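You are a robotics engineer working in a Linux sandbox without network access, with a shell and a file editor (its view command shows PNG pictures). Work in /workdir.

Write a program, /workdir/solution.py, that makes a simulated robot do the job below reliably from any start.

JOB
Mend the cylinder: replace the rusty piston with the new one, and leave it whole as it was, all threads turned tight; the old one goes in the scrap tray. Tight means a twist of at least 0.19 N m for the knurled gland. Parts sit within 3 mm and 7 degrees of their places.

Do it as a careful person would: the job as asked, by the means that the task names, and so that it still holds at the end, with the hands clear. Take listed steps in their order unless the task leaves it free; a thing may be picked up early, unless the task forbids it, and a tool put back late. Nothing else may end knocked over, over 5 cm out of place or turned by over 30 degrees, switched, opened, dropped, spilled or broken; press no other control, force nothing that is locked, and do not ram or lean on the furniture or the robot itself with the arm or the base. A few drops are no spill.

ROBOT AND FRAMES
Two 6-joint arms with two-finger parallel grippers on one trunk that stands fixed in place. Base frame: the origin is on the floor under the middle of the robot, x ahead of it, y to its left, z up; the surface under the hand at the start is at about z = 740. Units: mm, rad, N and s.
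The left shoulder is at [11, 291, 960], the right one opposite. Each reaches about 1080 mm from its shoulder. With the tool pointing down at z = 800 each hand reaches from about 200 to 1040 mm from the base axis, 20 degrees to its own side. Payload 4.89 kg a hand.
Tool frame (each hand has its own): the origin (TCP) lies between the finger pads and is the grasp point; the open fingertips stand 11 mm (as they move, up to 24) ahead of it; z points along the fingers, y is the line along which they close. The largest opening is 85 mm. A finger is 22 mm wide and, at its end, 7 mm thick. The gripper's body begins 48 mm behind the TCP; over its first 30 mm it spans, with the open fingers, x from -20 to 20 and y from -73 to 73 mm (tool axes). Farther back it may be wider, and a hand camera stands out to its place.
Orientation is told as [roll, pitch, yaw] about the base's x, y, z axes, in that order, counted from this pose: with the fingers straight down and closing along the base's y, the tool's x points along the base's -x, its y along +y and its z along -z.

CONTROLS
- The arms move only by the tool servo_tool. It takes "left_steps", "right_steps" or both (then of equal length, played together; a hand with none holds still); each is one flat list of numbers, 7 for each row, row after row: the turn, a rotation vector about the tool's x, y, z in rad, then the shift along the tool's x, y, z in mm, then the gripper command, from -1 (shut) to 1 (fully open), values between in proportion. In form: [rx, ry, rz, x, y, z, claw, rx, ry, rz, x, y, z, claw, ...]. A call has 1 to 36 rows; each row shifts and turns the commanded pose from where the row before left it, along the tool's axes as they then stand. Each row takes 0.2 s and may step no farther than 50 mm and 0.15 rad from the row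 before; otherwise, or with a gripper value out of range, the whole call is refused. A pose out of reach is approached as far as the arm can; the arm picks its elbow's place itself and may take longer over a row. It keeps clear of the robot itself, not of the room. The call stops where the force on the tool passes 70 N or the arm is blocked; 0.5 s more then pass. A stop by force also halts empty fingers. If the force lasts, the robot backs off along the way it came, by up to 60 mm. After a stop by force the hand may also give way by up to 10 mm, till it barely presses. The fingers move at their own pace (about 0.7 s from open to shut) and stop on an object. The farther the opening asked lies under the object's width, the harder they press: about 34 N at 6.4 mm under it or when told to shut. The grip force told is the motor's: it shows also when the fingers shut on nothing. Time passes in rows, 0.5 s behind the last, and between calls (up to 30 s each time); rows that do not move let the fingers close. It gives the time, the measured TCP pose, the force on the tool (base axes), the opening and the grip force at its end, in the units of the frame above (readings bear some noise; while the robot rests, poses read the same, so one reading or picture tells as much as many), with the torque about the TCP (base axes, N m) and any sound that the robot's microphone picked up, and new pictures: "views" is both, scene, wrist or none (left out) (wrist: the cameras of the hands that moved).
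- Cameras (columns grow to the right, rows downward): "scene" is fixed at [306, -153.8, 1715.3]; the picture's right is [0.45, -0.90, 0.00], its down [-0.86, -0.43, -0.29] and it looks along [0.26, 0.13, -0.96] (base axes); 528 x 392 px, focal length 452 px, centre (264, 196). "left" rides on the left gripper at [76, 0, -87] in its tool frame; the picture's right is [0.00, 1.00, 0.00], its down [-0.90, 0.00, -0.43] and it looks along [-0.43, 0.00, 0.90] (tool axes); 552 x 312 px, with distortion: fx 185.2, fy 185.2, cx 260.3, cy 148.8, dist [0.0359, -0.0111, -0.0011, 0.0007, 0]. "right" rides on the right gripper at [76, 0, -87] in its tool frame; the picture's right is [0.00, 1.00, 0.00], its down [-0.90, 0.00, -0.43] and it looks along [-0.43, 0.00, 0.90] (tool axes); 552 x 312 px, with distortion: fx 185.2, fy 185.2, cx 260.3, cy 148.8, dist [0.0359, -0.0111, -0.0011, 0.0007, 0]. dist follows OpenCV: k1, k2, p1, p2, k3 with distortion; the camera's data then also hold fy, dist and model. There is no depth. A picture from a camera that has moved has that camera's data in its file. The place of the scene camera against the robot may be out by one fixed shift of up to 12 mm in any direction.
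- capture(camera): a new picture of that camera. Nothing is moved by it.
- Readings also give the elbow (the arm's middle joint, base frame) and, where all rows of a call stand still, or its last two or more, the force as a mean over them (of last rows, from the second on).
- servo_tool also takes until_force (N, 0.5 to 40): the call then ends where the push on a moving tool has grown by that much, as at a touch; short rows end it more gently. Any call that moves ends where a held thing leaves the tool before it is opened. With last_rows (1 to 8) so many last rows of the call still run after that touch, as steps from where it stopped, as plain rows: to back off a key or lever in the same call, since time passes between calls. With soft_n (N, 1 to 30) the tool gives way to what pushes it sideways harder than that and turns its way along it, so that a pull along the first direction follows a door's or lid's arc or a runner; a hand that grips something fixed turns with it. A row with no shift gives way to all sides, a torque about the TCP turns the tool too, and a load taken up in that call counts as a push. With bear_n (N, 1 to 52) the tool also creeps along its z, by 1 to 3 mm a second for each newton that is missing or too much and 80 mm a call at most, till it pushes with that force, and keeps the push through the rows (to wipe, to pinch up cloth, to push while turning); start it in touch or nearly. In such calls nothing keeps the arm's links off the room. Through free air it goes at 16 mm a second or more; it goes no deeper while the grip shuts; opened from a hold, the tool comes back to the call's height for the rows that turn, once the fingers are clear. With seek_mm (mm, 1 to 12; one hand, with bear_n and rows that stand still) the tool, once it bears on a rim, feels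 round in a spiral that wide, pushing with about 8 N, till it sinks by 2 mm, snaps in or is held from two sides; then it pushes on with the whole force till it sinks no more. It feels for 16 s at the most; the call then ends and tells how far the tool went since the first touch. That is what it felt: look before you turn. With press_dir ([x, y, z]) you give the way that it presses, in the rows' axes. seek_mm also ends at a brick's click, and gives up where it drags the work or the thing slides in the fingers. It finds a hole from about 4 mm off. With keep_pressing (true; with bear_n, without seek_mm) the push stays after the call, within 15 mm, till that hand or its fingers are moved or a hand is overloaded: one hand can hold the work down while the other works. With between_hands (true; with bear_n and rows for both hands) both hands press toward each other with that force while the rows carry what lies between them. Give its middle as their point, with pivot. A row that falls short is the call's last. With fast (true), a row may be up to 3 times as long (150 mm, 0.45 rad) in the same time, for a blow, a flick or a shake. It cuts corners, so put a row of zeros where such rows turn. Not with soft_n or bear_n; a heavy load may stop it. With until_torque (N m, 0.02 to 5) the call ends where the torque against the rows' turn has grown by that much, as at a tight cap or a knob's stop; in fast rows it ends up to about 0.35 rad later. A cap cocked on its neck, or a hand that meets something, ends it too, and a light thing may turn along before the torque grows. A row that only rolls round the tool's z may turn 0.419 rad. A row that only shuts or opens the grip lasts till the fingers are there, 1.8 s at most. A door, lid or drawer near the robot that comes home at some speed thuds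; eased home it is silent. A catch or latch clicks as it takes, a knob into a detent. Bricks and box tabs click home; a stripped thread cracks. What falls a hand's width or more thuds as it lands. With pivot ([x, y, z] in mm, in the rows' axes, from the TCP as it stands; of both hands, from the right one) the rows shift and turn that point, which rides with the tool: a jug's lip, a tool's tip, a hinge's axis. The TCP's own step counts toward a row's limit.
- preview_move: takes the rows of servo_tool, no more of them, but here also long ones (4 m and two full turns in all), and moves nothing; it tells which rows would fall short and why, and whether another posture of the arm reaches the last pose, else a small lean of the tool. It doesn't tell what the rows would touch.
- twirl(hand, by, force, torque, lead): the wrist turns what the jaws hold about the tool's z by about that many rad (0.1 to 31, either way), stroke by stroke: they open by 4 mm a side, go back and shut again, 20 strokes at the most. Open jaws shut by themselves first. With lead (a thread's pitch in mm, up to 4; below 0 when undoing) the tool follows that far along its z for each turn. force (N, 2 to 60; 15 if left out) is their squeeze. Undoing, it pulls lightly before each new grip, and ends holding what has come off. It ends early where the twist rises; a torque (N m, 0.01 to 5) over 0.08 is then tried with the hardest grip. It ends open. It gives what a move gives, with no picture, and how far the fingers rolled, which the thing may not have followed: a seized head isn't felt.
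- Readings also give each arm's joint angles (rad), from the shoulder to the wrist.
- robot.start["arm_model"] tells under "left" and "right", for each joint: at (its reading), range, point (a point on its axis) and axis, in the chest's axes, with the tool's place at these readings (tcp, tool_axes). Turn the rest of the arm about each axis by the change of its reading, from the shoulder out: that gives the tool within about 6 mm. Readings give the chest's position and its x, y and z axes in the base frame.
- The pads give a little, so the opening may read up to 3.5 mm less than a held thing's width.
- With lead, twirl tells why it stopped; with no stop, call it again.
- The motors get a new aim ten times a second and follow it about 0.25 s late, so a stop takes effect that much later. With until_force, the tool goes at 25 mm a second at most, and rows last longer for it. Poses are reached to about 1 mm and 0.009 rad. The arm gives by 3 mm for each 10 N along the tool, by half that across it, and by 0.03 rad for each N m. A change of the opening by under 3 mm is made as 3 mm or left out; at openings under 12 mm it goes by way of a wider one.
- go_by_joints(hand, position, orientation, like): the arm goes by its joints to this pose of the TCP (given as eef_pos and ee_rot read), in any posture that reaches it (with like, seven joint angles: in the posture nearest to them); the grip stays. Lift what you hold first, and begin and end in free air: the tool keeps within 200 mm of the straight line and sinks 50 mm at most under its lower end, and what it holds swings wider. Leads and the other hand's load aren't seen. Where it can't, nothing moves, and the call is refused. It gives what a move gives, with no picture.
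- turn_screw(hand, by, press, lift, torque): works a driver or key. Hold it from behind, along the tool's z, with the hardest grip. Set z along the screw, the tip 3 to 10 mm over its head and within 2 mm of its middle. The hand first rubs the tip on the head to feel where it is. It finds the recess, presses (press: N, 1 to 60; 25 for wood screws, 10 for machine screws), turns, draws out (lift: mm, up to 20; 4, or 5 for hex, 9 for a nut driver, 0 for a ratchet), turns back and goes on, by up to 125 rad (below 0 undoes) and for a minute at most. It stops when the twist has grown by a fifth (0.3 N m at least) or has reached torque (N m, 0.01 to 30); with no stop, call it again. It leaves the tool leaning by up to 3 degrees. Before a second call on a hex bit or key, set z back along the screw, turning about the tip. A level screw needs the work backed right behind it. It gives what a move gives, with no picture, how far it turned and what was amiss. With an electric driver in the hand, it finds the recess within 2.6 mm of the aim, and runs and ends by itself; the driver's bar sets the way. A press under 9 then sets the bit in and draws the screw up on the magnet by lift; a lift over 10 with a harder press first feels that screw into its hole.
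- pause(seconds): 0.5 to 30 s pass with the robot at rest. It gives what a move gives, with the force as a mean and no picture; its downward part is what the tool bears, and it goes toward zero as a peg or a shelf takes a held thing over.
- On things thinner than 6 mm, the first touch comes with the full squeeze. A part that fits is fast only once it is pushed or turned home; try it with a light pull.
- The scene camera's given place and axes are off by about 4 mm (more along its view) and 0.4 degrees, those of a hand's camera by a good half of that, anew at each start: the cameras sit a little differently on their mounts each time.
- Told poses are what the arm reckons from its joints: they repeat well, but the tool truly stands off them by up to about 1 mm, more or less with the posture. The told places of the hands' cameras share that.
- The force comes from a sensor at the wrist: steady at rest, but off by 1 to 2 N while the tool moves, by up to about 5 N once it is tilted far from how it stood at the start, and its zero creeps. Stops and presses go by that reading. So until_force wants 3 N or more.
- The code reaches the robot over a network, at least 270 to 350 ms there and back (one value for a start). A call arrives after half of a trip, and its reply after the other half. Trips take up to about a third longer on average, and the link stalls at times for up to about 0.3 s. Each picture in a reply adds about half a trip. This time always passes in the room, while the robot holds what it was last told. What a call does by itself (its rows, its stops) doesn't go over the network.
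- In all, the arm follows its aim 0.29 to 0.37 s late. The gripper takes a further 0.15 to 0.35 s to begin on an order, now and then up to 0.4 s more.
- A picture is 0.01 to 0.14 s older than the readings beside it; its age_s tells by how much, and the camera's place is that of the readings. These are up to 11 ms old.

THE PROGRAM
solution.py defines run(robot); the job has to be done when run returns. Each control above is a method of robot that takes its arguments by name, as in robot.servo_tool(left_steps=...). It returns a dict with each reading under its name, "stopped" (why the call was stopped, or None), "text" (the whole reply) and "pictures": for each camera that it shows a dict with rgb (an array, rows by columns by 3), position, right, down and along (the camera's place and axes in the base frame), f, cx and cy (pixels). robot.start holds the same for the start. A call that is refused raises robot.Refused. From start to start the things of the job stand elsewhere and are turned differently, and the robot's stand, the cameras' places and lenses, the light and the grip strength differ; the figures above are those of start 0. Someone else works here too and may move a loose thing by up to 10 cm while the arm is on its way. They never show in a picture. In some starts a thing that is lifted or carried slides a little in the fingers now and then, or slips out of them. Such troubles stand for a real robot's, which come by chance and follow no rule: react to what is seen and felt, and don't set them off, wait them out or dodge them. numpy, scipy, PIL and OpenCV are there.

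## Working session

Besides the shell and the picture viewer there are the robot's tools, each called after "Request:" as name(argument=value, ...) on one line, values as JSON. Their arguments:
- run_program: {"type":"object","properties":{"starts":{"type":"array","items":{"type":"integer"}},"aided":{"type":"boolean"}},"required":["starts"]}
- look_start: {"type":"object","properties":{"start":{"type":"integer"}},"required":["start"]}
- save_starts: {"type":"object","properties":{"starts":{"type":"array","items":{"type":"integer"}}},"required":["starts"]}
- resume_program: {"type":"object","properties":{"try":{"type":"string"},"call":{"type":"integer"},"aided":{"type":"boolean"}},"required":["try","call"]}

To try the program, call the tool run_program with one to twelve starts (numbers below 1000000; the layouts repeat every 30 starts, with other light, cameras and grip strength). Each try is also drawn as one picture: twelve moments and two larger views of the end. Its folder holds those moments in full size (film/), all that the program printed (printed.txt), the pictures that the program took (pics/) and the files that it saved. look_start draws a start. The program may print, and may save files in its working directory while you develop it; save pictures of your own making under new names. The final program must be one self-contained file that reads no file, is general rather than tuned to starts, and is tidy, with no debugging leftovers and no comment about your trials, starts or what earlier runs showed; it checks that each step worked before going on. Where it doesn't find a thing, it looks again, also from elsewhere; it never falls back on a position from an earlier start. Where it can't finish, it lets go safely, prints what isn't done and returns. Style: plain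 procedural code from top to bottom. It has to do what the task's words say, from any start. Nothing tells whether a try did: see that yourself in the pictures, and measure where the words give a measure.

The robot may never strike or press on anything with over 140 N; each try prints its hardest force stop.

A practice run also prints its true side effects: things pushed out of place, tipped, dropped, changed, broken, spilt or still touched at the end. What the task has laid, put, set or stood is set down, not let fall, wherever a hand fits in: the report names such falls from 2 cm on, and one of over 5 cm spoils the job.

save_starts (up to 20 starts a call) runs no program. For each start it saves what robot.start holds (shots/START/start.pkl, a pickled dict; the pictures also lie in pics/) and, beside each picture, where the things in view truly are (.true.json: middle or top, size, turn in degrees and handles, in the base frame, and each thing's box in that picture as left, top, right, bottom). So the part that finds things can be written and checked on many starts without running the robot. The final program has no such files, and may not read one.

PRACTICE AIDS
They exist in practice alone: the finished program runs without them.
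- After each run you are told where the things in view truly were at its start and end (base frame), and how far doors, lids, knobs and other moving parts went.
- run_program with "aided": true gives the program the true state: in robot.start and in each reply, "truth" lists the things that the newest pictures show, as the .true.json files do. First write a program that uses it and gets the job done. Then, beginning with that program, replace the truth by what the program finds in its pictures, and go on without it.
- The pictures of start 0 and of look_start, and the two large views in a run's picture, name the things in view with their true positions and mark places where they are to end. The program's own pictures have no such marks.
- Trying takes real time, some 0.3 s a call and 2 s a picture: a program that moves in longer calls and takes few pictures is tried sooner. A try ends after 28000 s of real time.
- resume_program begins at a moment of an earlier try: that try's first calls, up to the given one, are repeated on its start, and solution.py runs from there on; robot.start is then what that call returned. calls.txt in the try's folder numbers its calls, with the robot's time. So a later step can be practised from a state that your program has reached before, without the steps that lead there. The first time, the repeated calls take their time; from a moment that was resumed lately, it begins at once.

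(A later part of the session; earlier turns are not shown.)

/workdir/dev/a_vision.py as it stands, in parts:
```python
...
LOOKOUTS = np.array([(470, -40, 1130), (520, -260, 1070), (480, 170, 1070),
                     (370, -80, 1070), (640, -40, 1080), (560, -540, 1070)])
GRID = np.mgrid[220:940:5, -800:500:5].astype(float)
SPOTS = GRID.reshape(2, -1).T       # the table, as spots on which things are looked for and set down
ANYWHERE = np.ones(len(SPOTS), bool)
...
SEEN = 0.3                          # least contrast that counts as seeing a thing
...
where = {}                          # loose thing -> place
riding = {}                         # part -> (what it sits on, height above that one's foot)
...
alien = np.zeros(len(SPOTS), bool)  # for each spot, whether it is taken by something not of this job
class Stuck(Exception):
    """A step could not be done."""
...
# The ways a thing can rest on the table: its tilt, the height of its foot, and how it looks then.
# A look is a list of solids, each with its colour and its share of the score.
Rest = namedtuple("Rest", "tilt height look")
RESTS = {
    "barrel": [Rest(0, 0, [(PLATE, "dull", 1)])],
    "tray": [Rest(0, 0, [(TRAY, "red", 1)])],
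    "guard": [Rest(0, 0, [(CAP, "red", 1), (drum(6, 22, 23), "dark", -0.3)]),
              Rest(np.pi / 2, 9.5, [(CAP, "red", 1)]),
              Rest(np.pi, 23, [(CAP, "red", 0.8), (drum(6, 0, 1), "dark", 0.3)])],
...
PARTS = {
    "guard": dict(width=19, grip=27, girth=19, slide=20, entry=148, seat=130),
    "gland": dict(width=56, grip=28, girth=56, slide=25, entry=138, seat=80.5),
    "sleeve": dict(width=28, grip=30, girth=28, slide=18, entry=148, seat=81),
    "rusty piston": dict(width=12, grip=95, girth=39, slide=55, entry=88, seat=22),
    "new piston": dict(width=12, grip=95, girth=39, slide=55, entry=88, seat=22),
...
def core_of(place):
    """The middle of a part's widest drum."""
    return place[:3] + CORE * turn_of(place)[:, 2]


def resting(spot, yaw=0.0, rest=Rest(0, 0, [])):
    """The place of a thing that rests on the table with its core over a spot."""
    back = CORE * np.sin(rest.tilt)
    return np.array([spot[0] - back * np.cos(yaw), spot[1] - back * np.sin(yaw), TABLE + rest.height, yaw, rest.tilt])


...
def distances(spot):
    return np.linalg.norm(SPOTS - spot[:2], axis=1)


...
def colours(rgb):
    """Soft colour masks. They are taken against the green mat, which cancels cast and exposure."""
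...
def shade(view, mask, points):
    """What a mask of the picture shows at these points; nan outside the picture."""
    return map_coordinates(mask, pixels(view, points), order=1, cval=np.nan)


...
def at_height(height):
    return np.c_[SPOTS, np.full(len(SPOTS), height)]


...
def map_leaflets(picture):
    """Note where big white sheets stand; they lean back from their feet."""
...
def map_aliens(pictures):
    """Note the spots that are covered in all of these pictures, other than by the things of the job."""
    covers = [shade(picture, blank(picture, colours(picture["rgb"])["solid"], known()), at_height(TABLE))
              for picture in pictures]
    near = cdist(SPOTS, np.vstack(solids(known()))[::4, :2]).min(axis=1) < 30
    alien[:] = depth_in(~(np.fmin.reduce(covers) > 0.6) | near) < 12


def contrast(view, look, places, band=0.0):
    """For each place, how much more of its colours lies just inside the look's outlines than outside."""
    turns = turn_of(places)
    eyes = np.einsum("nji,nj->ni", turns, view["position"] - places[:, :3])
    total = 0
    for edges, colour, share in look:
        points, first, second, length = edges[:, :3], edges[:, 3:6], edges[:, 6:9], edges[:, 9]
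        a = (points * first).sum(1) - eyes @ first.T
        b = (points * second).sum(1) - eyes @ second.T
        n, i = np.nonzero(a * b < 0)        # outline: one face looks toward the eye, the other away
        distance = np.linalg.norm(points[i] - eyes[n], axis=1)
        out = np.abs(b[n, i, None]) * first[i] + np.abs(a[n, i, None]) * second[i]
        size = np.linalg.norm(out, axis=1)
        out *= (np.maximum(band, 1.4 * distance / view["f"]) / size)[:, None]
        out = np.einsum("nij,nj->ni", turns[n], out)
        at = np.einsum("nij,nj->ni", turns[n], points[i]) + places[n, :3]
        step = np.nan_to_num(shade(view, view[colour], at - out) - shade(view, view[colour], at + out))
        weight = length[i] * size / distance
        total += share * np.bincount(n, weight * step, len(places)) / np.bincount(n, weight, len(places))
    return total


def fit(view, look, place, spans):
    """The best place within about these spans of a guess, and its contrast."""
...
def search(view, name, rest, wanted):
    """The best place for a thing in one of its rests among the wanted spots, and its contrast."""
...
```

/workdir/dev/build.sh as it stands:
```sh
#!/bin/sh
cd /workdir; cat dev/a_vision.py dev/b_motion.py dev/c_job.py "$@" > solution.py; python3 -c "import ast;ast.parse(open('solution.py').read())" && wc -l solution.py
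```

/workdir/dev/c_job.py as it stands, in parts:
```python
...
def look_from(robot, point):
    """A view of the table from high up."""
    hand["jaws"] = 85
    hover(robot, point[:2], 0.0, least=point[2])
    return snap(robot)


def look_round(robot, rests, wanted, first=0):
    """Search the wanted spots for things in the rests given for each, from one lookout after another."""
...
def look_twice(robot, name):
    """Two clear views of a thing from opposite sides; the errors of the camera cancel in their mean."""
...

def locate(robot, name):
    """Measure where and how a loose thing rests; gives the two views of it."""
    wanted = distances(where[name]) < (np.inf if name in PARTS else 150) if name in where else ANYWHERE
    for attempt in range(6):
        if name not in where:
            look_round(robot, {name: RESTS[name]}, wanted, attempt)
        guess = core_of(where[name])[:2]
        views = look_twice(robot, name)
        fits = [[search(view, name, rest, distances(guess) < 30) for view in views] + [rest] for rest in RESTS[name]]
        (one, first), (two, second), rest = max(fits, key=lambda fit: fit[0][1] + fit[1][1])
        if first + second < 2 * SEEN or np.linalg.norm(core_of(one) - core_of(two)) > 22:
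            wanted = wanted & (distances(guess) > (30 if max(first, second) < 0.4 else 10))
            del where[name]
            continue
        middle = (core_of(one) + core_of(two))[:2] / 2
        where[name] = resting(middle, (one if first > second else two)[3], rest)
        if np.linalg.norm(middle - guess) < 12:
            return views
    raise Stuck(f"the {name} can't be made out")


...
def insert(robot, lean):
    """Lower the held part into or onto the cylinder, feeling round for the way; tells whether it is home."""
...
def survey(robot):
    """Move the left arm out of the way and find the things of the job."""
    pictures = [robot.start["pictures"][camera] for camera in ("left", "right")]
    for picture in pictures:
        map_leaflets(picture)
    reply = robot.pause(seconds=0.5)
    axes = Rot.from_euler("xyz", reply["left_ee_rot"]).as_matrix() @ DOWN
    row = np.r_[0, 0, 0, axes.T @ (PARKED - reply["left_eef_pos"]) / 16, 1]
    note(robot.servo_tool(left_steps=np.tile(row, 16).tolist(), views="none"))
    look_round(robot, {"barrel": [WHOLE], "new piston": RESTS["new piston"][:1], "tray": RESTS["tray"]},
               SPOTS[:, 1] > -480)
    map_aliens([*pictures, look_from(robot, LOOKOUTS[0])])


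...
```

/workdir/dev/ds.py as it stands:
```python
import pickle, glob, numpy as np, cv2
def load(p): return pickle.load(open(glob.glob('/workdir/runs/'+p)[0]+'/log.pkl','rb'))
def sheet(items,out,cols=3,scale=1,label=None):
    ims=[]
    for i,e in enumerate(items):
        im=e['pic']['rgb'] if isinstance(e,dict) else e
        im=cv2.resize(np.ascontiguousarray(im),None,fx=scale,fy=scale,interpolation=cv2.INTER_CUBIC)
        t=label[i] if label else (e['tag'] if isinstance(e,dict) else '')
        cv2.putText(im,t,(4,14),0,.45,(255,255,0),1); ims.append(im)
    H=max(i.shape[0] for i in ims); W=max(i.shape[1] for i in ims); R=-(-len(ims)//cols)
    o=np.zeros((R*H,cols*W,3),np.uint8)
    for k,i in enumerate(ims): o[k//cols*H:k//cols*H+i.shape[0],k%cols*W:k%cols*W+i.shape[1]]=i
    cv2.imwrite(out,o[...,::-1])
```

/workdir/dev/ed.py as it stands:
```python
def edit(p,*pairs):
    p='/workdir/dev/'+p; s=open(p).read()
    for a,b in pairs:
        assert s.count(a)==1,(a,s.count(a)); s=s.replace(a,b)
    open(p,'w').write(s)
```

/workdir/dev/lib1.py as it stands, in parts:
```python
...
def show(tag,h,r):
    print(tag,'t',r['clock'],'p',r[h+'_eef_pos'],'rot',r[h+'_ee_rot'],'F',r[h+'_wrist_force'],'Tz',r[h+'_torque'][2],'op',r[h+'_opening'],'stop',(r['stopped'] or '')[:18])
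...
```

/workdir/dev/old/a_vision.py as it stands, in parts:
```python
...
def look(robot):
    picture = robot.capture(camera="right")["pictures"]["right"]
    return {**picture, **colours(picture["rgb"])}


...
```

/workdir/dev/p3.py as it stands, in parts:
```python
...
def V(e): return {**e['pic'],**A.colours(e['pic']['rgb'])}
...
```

```bash
cd /workdir && python3 - <<'E'
import json,glob,numpy as np,sys,cv2
sys.path.insert(0,'dev'); from ds import sheet
d='runs/031_start128/pics/'
ims=[];lab=[]
for f in sorted(glob.glob(d+'*_right.json')):
    n=int(f[-14:-11])
    if 150<=n<=230:
        j=json.load(open(f)); print(n,np.round(j['position']),np.round(j['right'],1),end=' | ')
for n in (178,180,183,185,193,195,198,201,203):
    ims.append(cv2.imread(d+'%03d_right.png'%n)[...,::-1]); lab.append(str(n))
sheet(ims,'v_m.png',3,.85,lab)
E
grep -c . runs/031_start128/calls.txt; grep cap runs/031_start128/calls.txt | awk '{printf "%s@%s ",$1,$2}' | cut -c1-700
```

```text
150 [ 461.  173. 1023.] [1. 0. 0.] | 152 [ 461.   22. 1023.] [-1.  0. -0.] | 154 [ 515.   66. 1023.] [ 1. -0.  0.] | 156 [ 515.  -85. 1024.] [-1. -0. -0.] | 163 [348.  98. 980.] [ 0.  1. -0.] | 174 [ 461.  173. 1023.] [1. 0. 0.] | 176 [ 461.   22. 1024.] [-1.  0. -0.] | 178 [ 461.  174. 1023.] [ 1. -0.  0.] | 180 [ 461.   22. 1023.] [-1.  0. -0.] | 183 [ 425.  312. 1022.] [1. 0. 0.] | 185 [ 425.  160. 1023.] [-1.  0. -0.] | 193 [ 426.  312. 1022.] [1. 0. 0.] | 195 [ 426.  160. 1023.] [-1. -0. -0.] | 198 [ 444. -260. 1158.] [ 0.  1. -0.] | 201 [ 522. -673. 1023.] [1. 0. 0.] | 203 [ 522. -824. 1024.] [-1. -0. -0.] | 205 [ 529. -689. 1024.] [ 1.  0. -0.] | 207 [ 529. -840. 1024.] [-1.  0. -0.] | 215 [ 529. -690. 1022.] [ 1. -0. -0.] | 217 [ 529. -841. 1022.] [-1. -0. -0.] | 225 [ 529. -690. 1022.] [1. 0.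 0.] | 227 [ 530. -841. 1022.] [-1.  0.  0.] | 321
4@7.6 6@11.5 8@13.5 10@17.9 12@21.7 23@53.0 25@56.7 64@154.7 66@159.1 68@162.8 79@197.7 81@202.1 83@205.9 94@238.0 96@241.8 98@248.5 100@252.2 106@270.1 115@293.5 117@297.3 119@304.0 121@307.7 123@314.4 125@318.3 131@338.5 140@359.9 142@363.7 144@370.4 146@374.1 148@380.8 150@384.6 157@408.1 159@411.9 162@418.5 164@424.3 166@428.0 168@434.8 170@438.5 177@461.6 179@465.4 186@488.9 188@492.7 196@520.7 198@524.6 200@532.1 202@535.9 209@559.1 211@562.9 218@586.4 220@590.2 227@613.5 229@617.4 237@645.5 239@649.3 242@658.0 244@661.8 251@685.5 253@689.3 260@712.8 262@716.5 269@740.4 271@744.2 279@772.5 281@776.2 284@785.2 286@788.9 293@812.6 295@816.4 302@839.9 304@843.6 311@867.1 313@870.9 321@898
```

View /workdir/v_m.png

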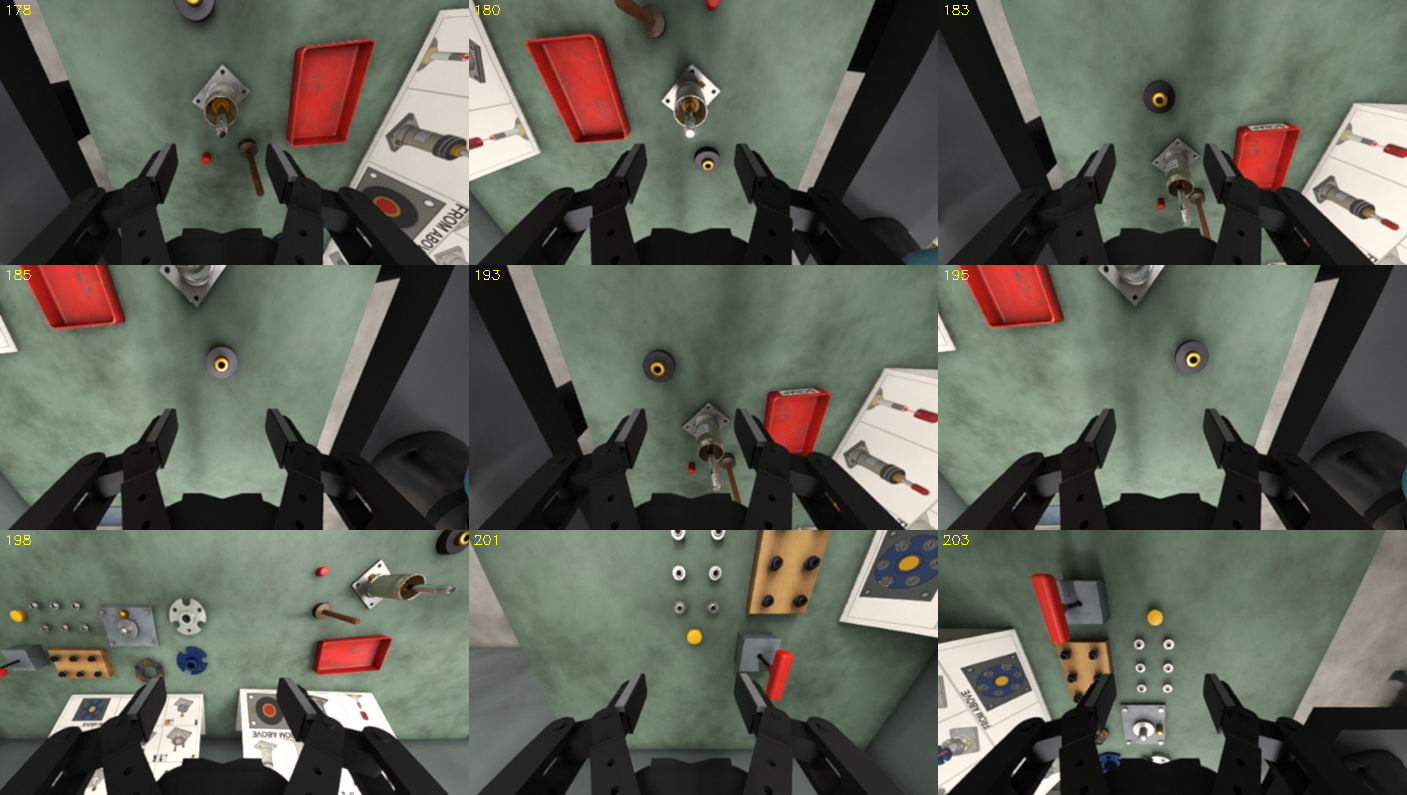

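```bash
cd /workdir && cat > dev/p13.py <<'E'
import sys,json; sys.path.insert(0,'dev')
from ds import *; import a_vision as A
np.set_printoptions(suppress=True,precision=2,linewidth=170)
def P(d,n,c='right'):
    j=json.load(open('%s/pics/%03d_%s.json'%(d,n,c))); j={k:(np.array(v) if isinstance(v,list) else v) for k,v in j.items()}
    j['rgb']=cv2.imread('%s/pics/%03d_%s.png'%(d,n,c))[...,::-1].copy(); return {**j,**A.colours(j['rgb'])}
if __name__=='__main__':
    d='runs/031_start128'
    A.riding.update({"guard":("barrel",130),"gland":A.SCREWED,"rusty piston":("barrel",22),"sleeve":("rusty piston",20)})
    A.where.update({'barrel':A.resting([462,99],np.radians(-131)),'new piston':A.resting([553,-107]),'tray':A.resting([636,94],np.radians(5))})
    ps=[P(d,0,'left'),P(d,0),P(d,8)]
    for p in ps[:2]: A.map_leaflets(p)
    A.map_aliens(ps)
    i=A.distances(np.array([529,-765.])).argmin()
    print('alien at cap',A.alien[i],[A.shade(p,p['solid'],A.at_height(740))[A.distances(np.array([529,-765.]))<16].round(1).max() for p in ps])
    A.riding.clear(); A.riding.update({'new piston':('barrel',22),'sleeve':('new piston',20)}); del A.where['new piston']
    A.where.update({'guard':A.resting([431,-35]),'rusty piston':A.resting([517,-10])})
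    for n in (193,195,198,201,203,205,207):
        v=P(d,n); o=''
        for r in A.RESTS['gland']:
            p,s=A.search(v,'gland',r,(A.paper==0) if n<200 else A.distances(np.array([525,-755.]))<30)
            o+=' | %.2f %s %s'%(s,p[:2].round(),[round(float(A.contrast(v,[(e,c,1)],p[None])[0]),2) for e,c,_ in r.look] if s else '')
        print(n,o)
    im=np.zeros(A.GRID.shape[1:]+(3,),np.uint8); im[...]=(40,110,60)
    im[A.alien.reshape(im.shape[:2])]=(150,150,150); im[(A.paper>0).reshape(im.shape[:2])]=(255,255,255); im[(529-220)//5,(800-765)//5]=(255,0,0)
    sheet([cv2.resize(im[::-1,::-1].copy(),None,fx=2,fy=2,interpolation=0),ps[1]['rgb'],ps[2]['rgb'],ps[0]['rgb']],'v_m.png',2)
E
python3 dev/p13.py
```

```text
alien at cap True [np.float32(nan), np.float32(nan), np.float32(nan)]
193  | 0.68 [372. 231.] [0.7, 0.67] | 0.31 [375. 255.] [0.27, 0.43] | 0.39 [374. 233.] [0.55]
195  | 0.59 [372. 224.] [0.75, 0.43] | 0.29 [395. 219.] [0.26, 0.37] | 0.44 [374. 222.] [0.63]
198  | 0.57 [ 522. -748.] [0.2, 0.95] | 0.45 [ 513. -770.] [0.23, 0.96] | 0.34 [369. 213.] [0.49]
201  | 0.36 [ 530. -758.] [0.0, 0.72] | 0.20 [ 513. -761.] [0.3, -0.04] | 0.10 [ 522. -772.] [0.14]
203  | 0.32 [ 530. -772.] [0.0, 0.64] | 0.19 [ 514. -781.] [0.31, -0.07] | 0.09 [ 515. -773.] [0.13]
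205  | 0.36 [ 530. -758.] [0.0, 0.72] | 0.20 [ 525. -741.] [0.31, -0.06] | 0.10 [ 522. -772.] [0.14]
207  | 0.30 [ 530. -772.] [-0.0, 0.6] | 0.19 [ 533. -790.] [0.3, -0.07] | 0.09 [ 516. -775.] [0.13]
```

View /workdir/v_m.png

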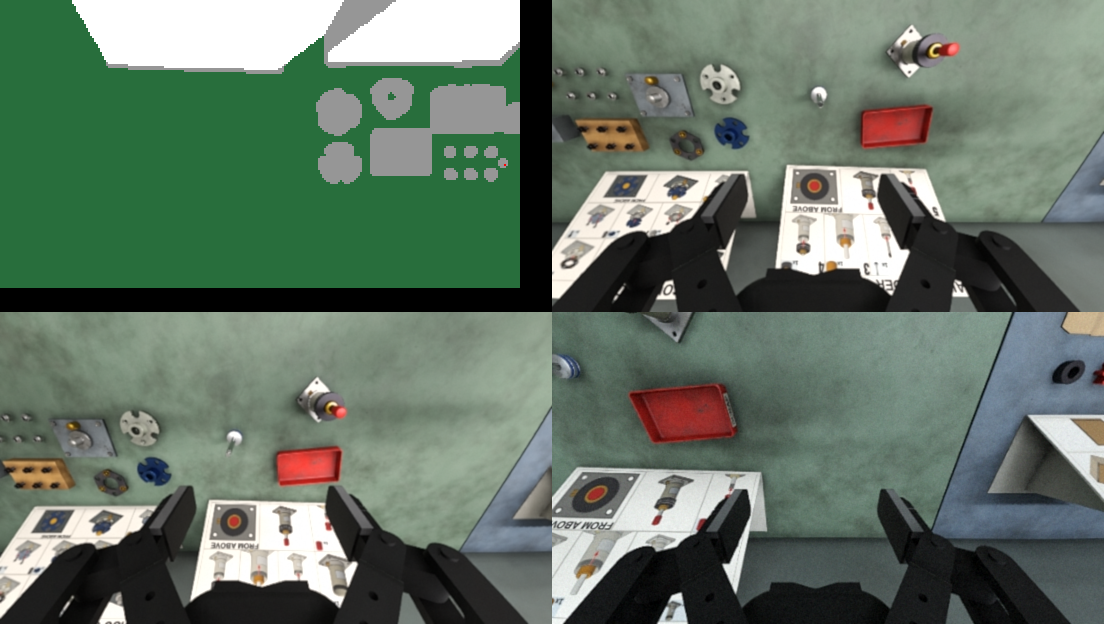

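```bash
cd /workdir && python3 - <<'E'
import sys; sys.path.insert(0,'/workdir/dev')
from ed import edit
edit('a_vision.py',
('''    total = 0
    for edges, colour, share in look:''','''    terms = []
    for edges, colour, share in look:'''),
('''        total += share * np.bincount(n, weight * step, len(places)) / np.bincount(n, weight, len(places))
    return total
''','''        terms.append(share * np.bincount(n, weight * step, len(places)) / np.bincount(n, weight, len(places)))
    return np.minimum(sum(terms), 5 * np.abs(terms[0]))
'''),
('''# A look is a list of solids, each with its colour and its share of the score.
''','''# A look is a list of solids, each with its colour and its share of the score; the first one has to show.
'''))
edit('c_job.py',
('''def locate(robot, name):
    """Measure where and how a loose thing rests; gives the two views of it."""
    wanted = distances(where[name]) < (np.inf if name in PARTS else 150) if name in where else ANYWHERE
    for attempt in range(6):
        if name not in where:
            look_round(robot, {name: RESTS[name]}, wanted, attempt)
        guess = core_of(where[name])[:2]
        views = look_twice(robot, name)
        fits = [[search(view, name, rest, distances(guess) < 30) for view in views] + [rest] for rest in RESTS[name]]
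        (one, first), (two, second), rest = max(fits, key=lambda fit: fit[0][1] + fit[1][1])
        if first + second < 2 * SEEN or np.linalg.norm(core_of(one) - core_of(two)) > 22:
            wanted = wanted & (distances(guess) > (30 if max(first, second) < 0.4 else 10))
            del where[name]
            continue
        middle = (core_of(one) + core_of(two))[:2] / 2
        where[name] = resting(middle, (one if first > second else two)[3], rest)
        if np.linalg.norm(middle - guess) < 12:
            return views
    raise Stuck(f"the {name} can't be made out")
''','''def agreed_place(views, name, wanted):
    """The place at which two views both show a thing, or None; and the better one's contrast."""
    fits = [[search(view, name, rest, wanted) for view in views] + [rest] for rest in RESTS[name]]
    (one, first), (two, second), rest = max(fits, key=lambda fit: fit[0][1] + fit[1][1])
    if first + second < 2 * SEEN or np.linalg.norm(core_of(one) - core_of(two)) > 22:
        return None, max(first, second)
    return resting((core_of(one) + core_of(two)) / 2, (one if first > second else two)[3], rest), max(first, second)


def locate(robot, name):
    """Measure where and how a loose thing rests: in its last place, near that, or elsewhere. Gives two views of it."""
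    wanted = distances(where[name]) < (np.inf if name in PARTS else 150) if name in where else ANYWHERE
    rounds = 0
    for _ in range(7):
        if name not in where:
            look_round(robot, {name: RESTS[name]}, wanted, rounds)
            rounds += 1
        guess = core_of(where[name])
        views = look_twice(robot, name)
        place, score = agreed_place(views, name, distances(guess) < 30)
        if place is None:
            wanted = wanted & (distances(guess) > (30 if score < 0.4 else 10))
            place, _ = agreed_place(views, name, wanted & (paper == 0) & (distances(guess) < 130))
        if place is None:
            del where[name]
            continue
        where[name] = place
        if np.linalg.norm((core_of(place) - guess)[:2]) < 12:
            return views
    raise Stuck(f"the {name} can't be made out")
'''),
('''    map_aliens([*pictures, look_from(robot, LOOKOUTS[0])])
''','''    map_aliens(pictures + [look_from(robot, point) for point in LOOKOUTS[[0, -1]]])
'''))
E
python3 dev/p13.py
cat > dev/p14.py <<'E'
import sys; sys.path.insert(0,'dev')
from ds import *; import a_vision as A
from p3 import V
res={}
for d in sorted(glob.glob('runs/030_start*')+glob.glob('runs/027_start*')+glob.glob('runs/022_start*')+glob.glob('runs/023_start32')):
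    L=load(d[5:])
    def ratio(e,rest,name,w):
        v=V(e); p,s=A.search(v,name,rest,w)
        t=[A.contrast(v,[l],p[None])[0] for l in rest.look[:1]]
        return s,5*t[0]
    A.where.clear(); A.riding.clear(); A.riding.update(L[0]['riding'])
    for n,r in (('barrel',A.WHOLE),('new piston',A.RESTS['new piston'][0])):
        res.setdefault('survey '+n,[]).append(ratio(L[0],r,n,A.SPOTS[:,1]>-480))
    i=0
    while i<len(L)-2:
        e,f,g=L[i:i+3]
        if e['tag'].startswith('locate') and f['tag']==e['tag'] and e['tag'][7:] in ('gland','rusty piston','new piston'):
            n=e['tag'][7:]; i+=2
            if n not in e['where']: continue
            A.where.clear(); A.where.update(e['where']); A.riding.clear(); A.riding.update(e['riding'])
            rs=[[ratio(x,r,n,A.distances(A.core_of(e['where'][n]))<30) for x in (e,f)] for r in A.RESTS[n]]
            k=int(np.argmax([a[0][0]+a[1][0] for a in rs]))
            if rs[k][0][0]+rs[k][1][0]>.3: res.setdefault('%s rest%d%s'%(n,k,' tray' if np.linalg.norm(e['where'][n][:2]-e['where']['tray'][:2])<40 else ''),[]).extend(rs[k])
        else: i+=1
for k,a in sorted(res.items()):
    a=np.array(a); print('%-26s n=%d score min/med %.2f %.2f   cap min/med %.2f %.2f  capped %d'%(k,len(a),a[:,0].min(),np.median(a[:,0]),a[:,1].min(),np.median(a[:,1]),(a[:,1]<=a[:,0]+1e-6).sum()))
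E
python3 dev/p14.py
```

```text
alien at cap True [np.float32(nan), np.float32(nan), np.float32(nan)]
193  | 0.68 [372. 231.] [0.7, 0.67] | 0.31 [375. 255.] [0.27, 0.43] | 0.39 [374. 233.] [0.55]
195  | 0.59 [372. 224.] [0.75, 0.43] | 0.29 [395. 219.] [0.26, 0.37] | 0.44 [374. 222.] [0.63]
198  | 0.54 [ 520. -747.] [0.22, 0.87] | 0.45 [ 513. -770.] [0.23, 0.96] | 0.34 [369. 213.] [0.49]
201  | 0.15 [ 529. -751.] [0.06, 0.24] | 0.20 [ 513. -761.] [0.3, -0.04] | 0.10 [ 522. -772.] [0.14]
203  | 0.13 [ 529. -781.] [0.13, 0.14] | 0.19 [ 514. -781.] [0.31, -0.07] | 0.09 [ 515. -773.] [0.13]
205  | 0.13 [ 530. -752.] [0.05, 0.2] | 0.20 [ 525. -741.] [0.31, -0.06] | 0.10 [ 522. -772.] [0.14]
207  | 0.15 [ 531. -779.] [0.06, 0.24] | 0.19 [ 533. -790.] [0.3, -0.07] | 0.09 [ 516. -775.] [0.13]
gland rest0                n=66 score min/med 0.02 0.58   cap min/med 0.12 1.57  capped 0
new piston rest0           n=54 score min/med 0.46 0.54   cap min/med 1.07 1.50  capped 0
new piston rest1           n=6 score min/med 0.39 0.52   cap min/med 1.17 1.75  capped 0
rusty piston rest0         n=116 score min/med 0.42 0.56   cap min/med 1.04 1.53  capped 0
rusty piston rest0 tray    n=52 score min/med 0.20 0.49   cap min/med -0.20 1.07  capped 11
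rusty piston rest1         n=4 score min/med 0.60 0.62   cap min/med 1.17 1.29  capped 0
survey barrel              n=25 score min/med 0.24 0.53   cap min/med 0.24 0.93  capped 1
survey new piston          n=25 score min/med 0.52 0.56   cap min/med 1.48 1.63  capped 0
```

```bash
cd /workdir && python3 - <<'E'
import sys; sys.path.insert(0,'/workdir/dev')
from ed import edit
edit('a_vision.py',
('''    terms = []
    for edges, colour, share in look:''','''    total = 0
    for edges, colour, share in look:'''),
('''        terms.append(share * np.bincount(n, weight * step, len(places)) / np.bincount(n, weight, len(places)))
    return np.minimum(sum(terms), 5 * np.abs(terms[0]))
''','''        total += share * np.bincount(n, weight * step, len(places)) / np.bincount(n, weight, len(places))
    return total
'''),
('''# A look is a list of solids, each with its colour and its share of the score; the first one has to show.
''','''# A look is a list of solids, each with its colour and its share of the score.
'''))
E
dev/build.sh; cat > dev/p15.py <<'E'
import sys,json; sys.path.insert(0,'dev'); sys.path.insert(0,'.')
from ds import *; import solution as A
from p13 import P
d='runs/031_start128'
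A.riding.update({"guard":("barrel",130),"gland":A.SCREWED,"rusty piston":("barrel",22),"sleeve":("rusty piston",20)})
A.where.update({'barrel':A.resting([462,99],np.radians(-131)),'new piston':A.resting([553,-107]),'tray':A.resting([636,94],np.radians(5))})
ps=[P(d,0,'left'),P(d,0),P(d,8),P(d,198)]
for p in ps[:2]: A.map_leaflets(p)
A.map_aliens(ps)
A.riding.clear(); A.riding.update({'new piston':('barrel',22),'sleeve':('new piston',20)}); del A.where['new piston']
A.where.update({'guard':A.resting([431,-35]),'rusty piston':A.resting([517,-10])})
g=np.array([425,236.]); vs=[P(d,193),P(d,195)]
print('near',A.agreed_place(vs,'gland',A.distances(g)<30)); print('wide',A.agreed_place(vs,'gland',(A.distances(g)<130)&(A.distances(g)>30)))
print('far',[A.search(P(d,198),'gland',r,A.paper==0) for r in A.RESTS['gland']])
for n in ('gland','sleeve','guard','new piston','rusty piston'):
    for pair in ((201,203),(205,207)):
        print(n,A.agreed_place([P(d,k) for k in pair],n,(A.paper==0)&(A.distances(np.array([525,-755.]))<130)),end=' ')
    print()
E
python3 dev/p15.py
python3 - <<'E'
import glob,re,numpy as np
s=[]
for f in sorted(glob.glob('/workdir/runs/0[23][0-9]_start*/log.txt')):
    t=open(f).read()
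    if 'is mended' in t:
        l=[x for x in t.split('\n') if '-> pic' in x][-1].split('|')[1].split()[-4:]; s.append([float(x) for x in l])
s=np.array(s); print('in tray: mean of two views, sorted',np.sort(s[:,:2].mean(1))[:8].round(2),'lying hypothesis max',s[:,2:].mean(1).max())
E
```

```text
984 solution.py
near (None, np.float64(0.23217304900696883))
wide (array([372.02, 227.21, 740.  ,   0.  ,   0.  ]), np.float64(0.6849613576115341))
far [(array([ 521.84, -747.73,  740.  ,    0.  ,    0.  ]), np.float64(0.5748863873970637)), (array([368.3 , 196.03, 768.  ,   1.47,   1.57]), np.float64(0.44745859852401315)), (array([369.4 , 213.24, 771.  ,   0.  ,   3.14]), np.float64(0.3403297753410701))]
gland (None, np.float64(0.26380176896089613)) gland (None, np.float64(0.35967799385564336)) 
sleeve (None, np.float64(0.5894857649885542)) sleeve (None, np.float64(0.5850579838529247)) 
guard (None, 0.0) guard (None, 0.0) 
new piston (None, np.float64(0.24432229855478096)) new piston (None, np.float64(0.25440381952761487)) 
rusty piston (None, np.float64(0.18659155243132777)) rusty piston (None, np.float64(0.19937666338080107)) 
in tray: mean of two views, sorted [0.41 0.42 0.42 0.43 0.43 0.43 0.44 0.44] lying hypothesis max 0.32
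```

```bash
cd /workdir && awk '{ if (length($0) > 120) print FILENAME": "FNR": "length($0) }' solution.py; wc -l solution.py
```

```text
984 solution.py
```

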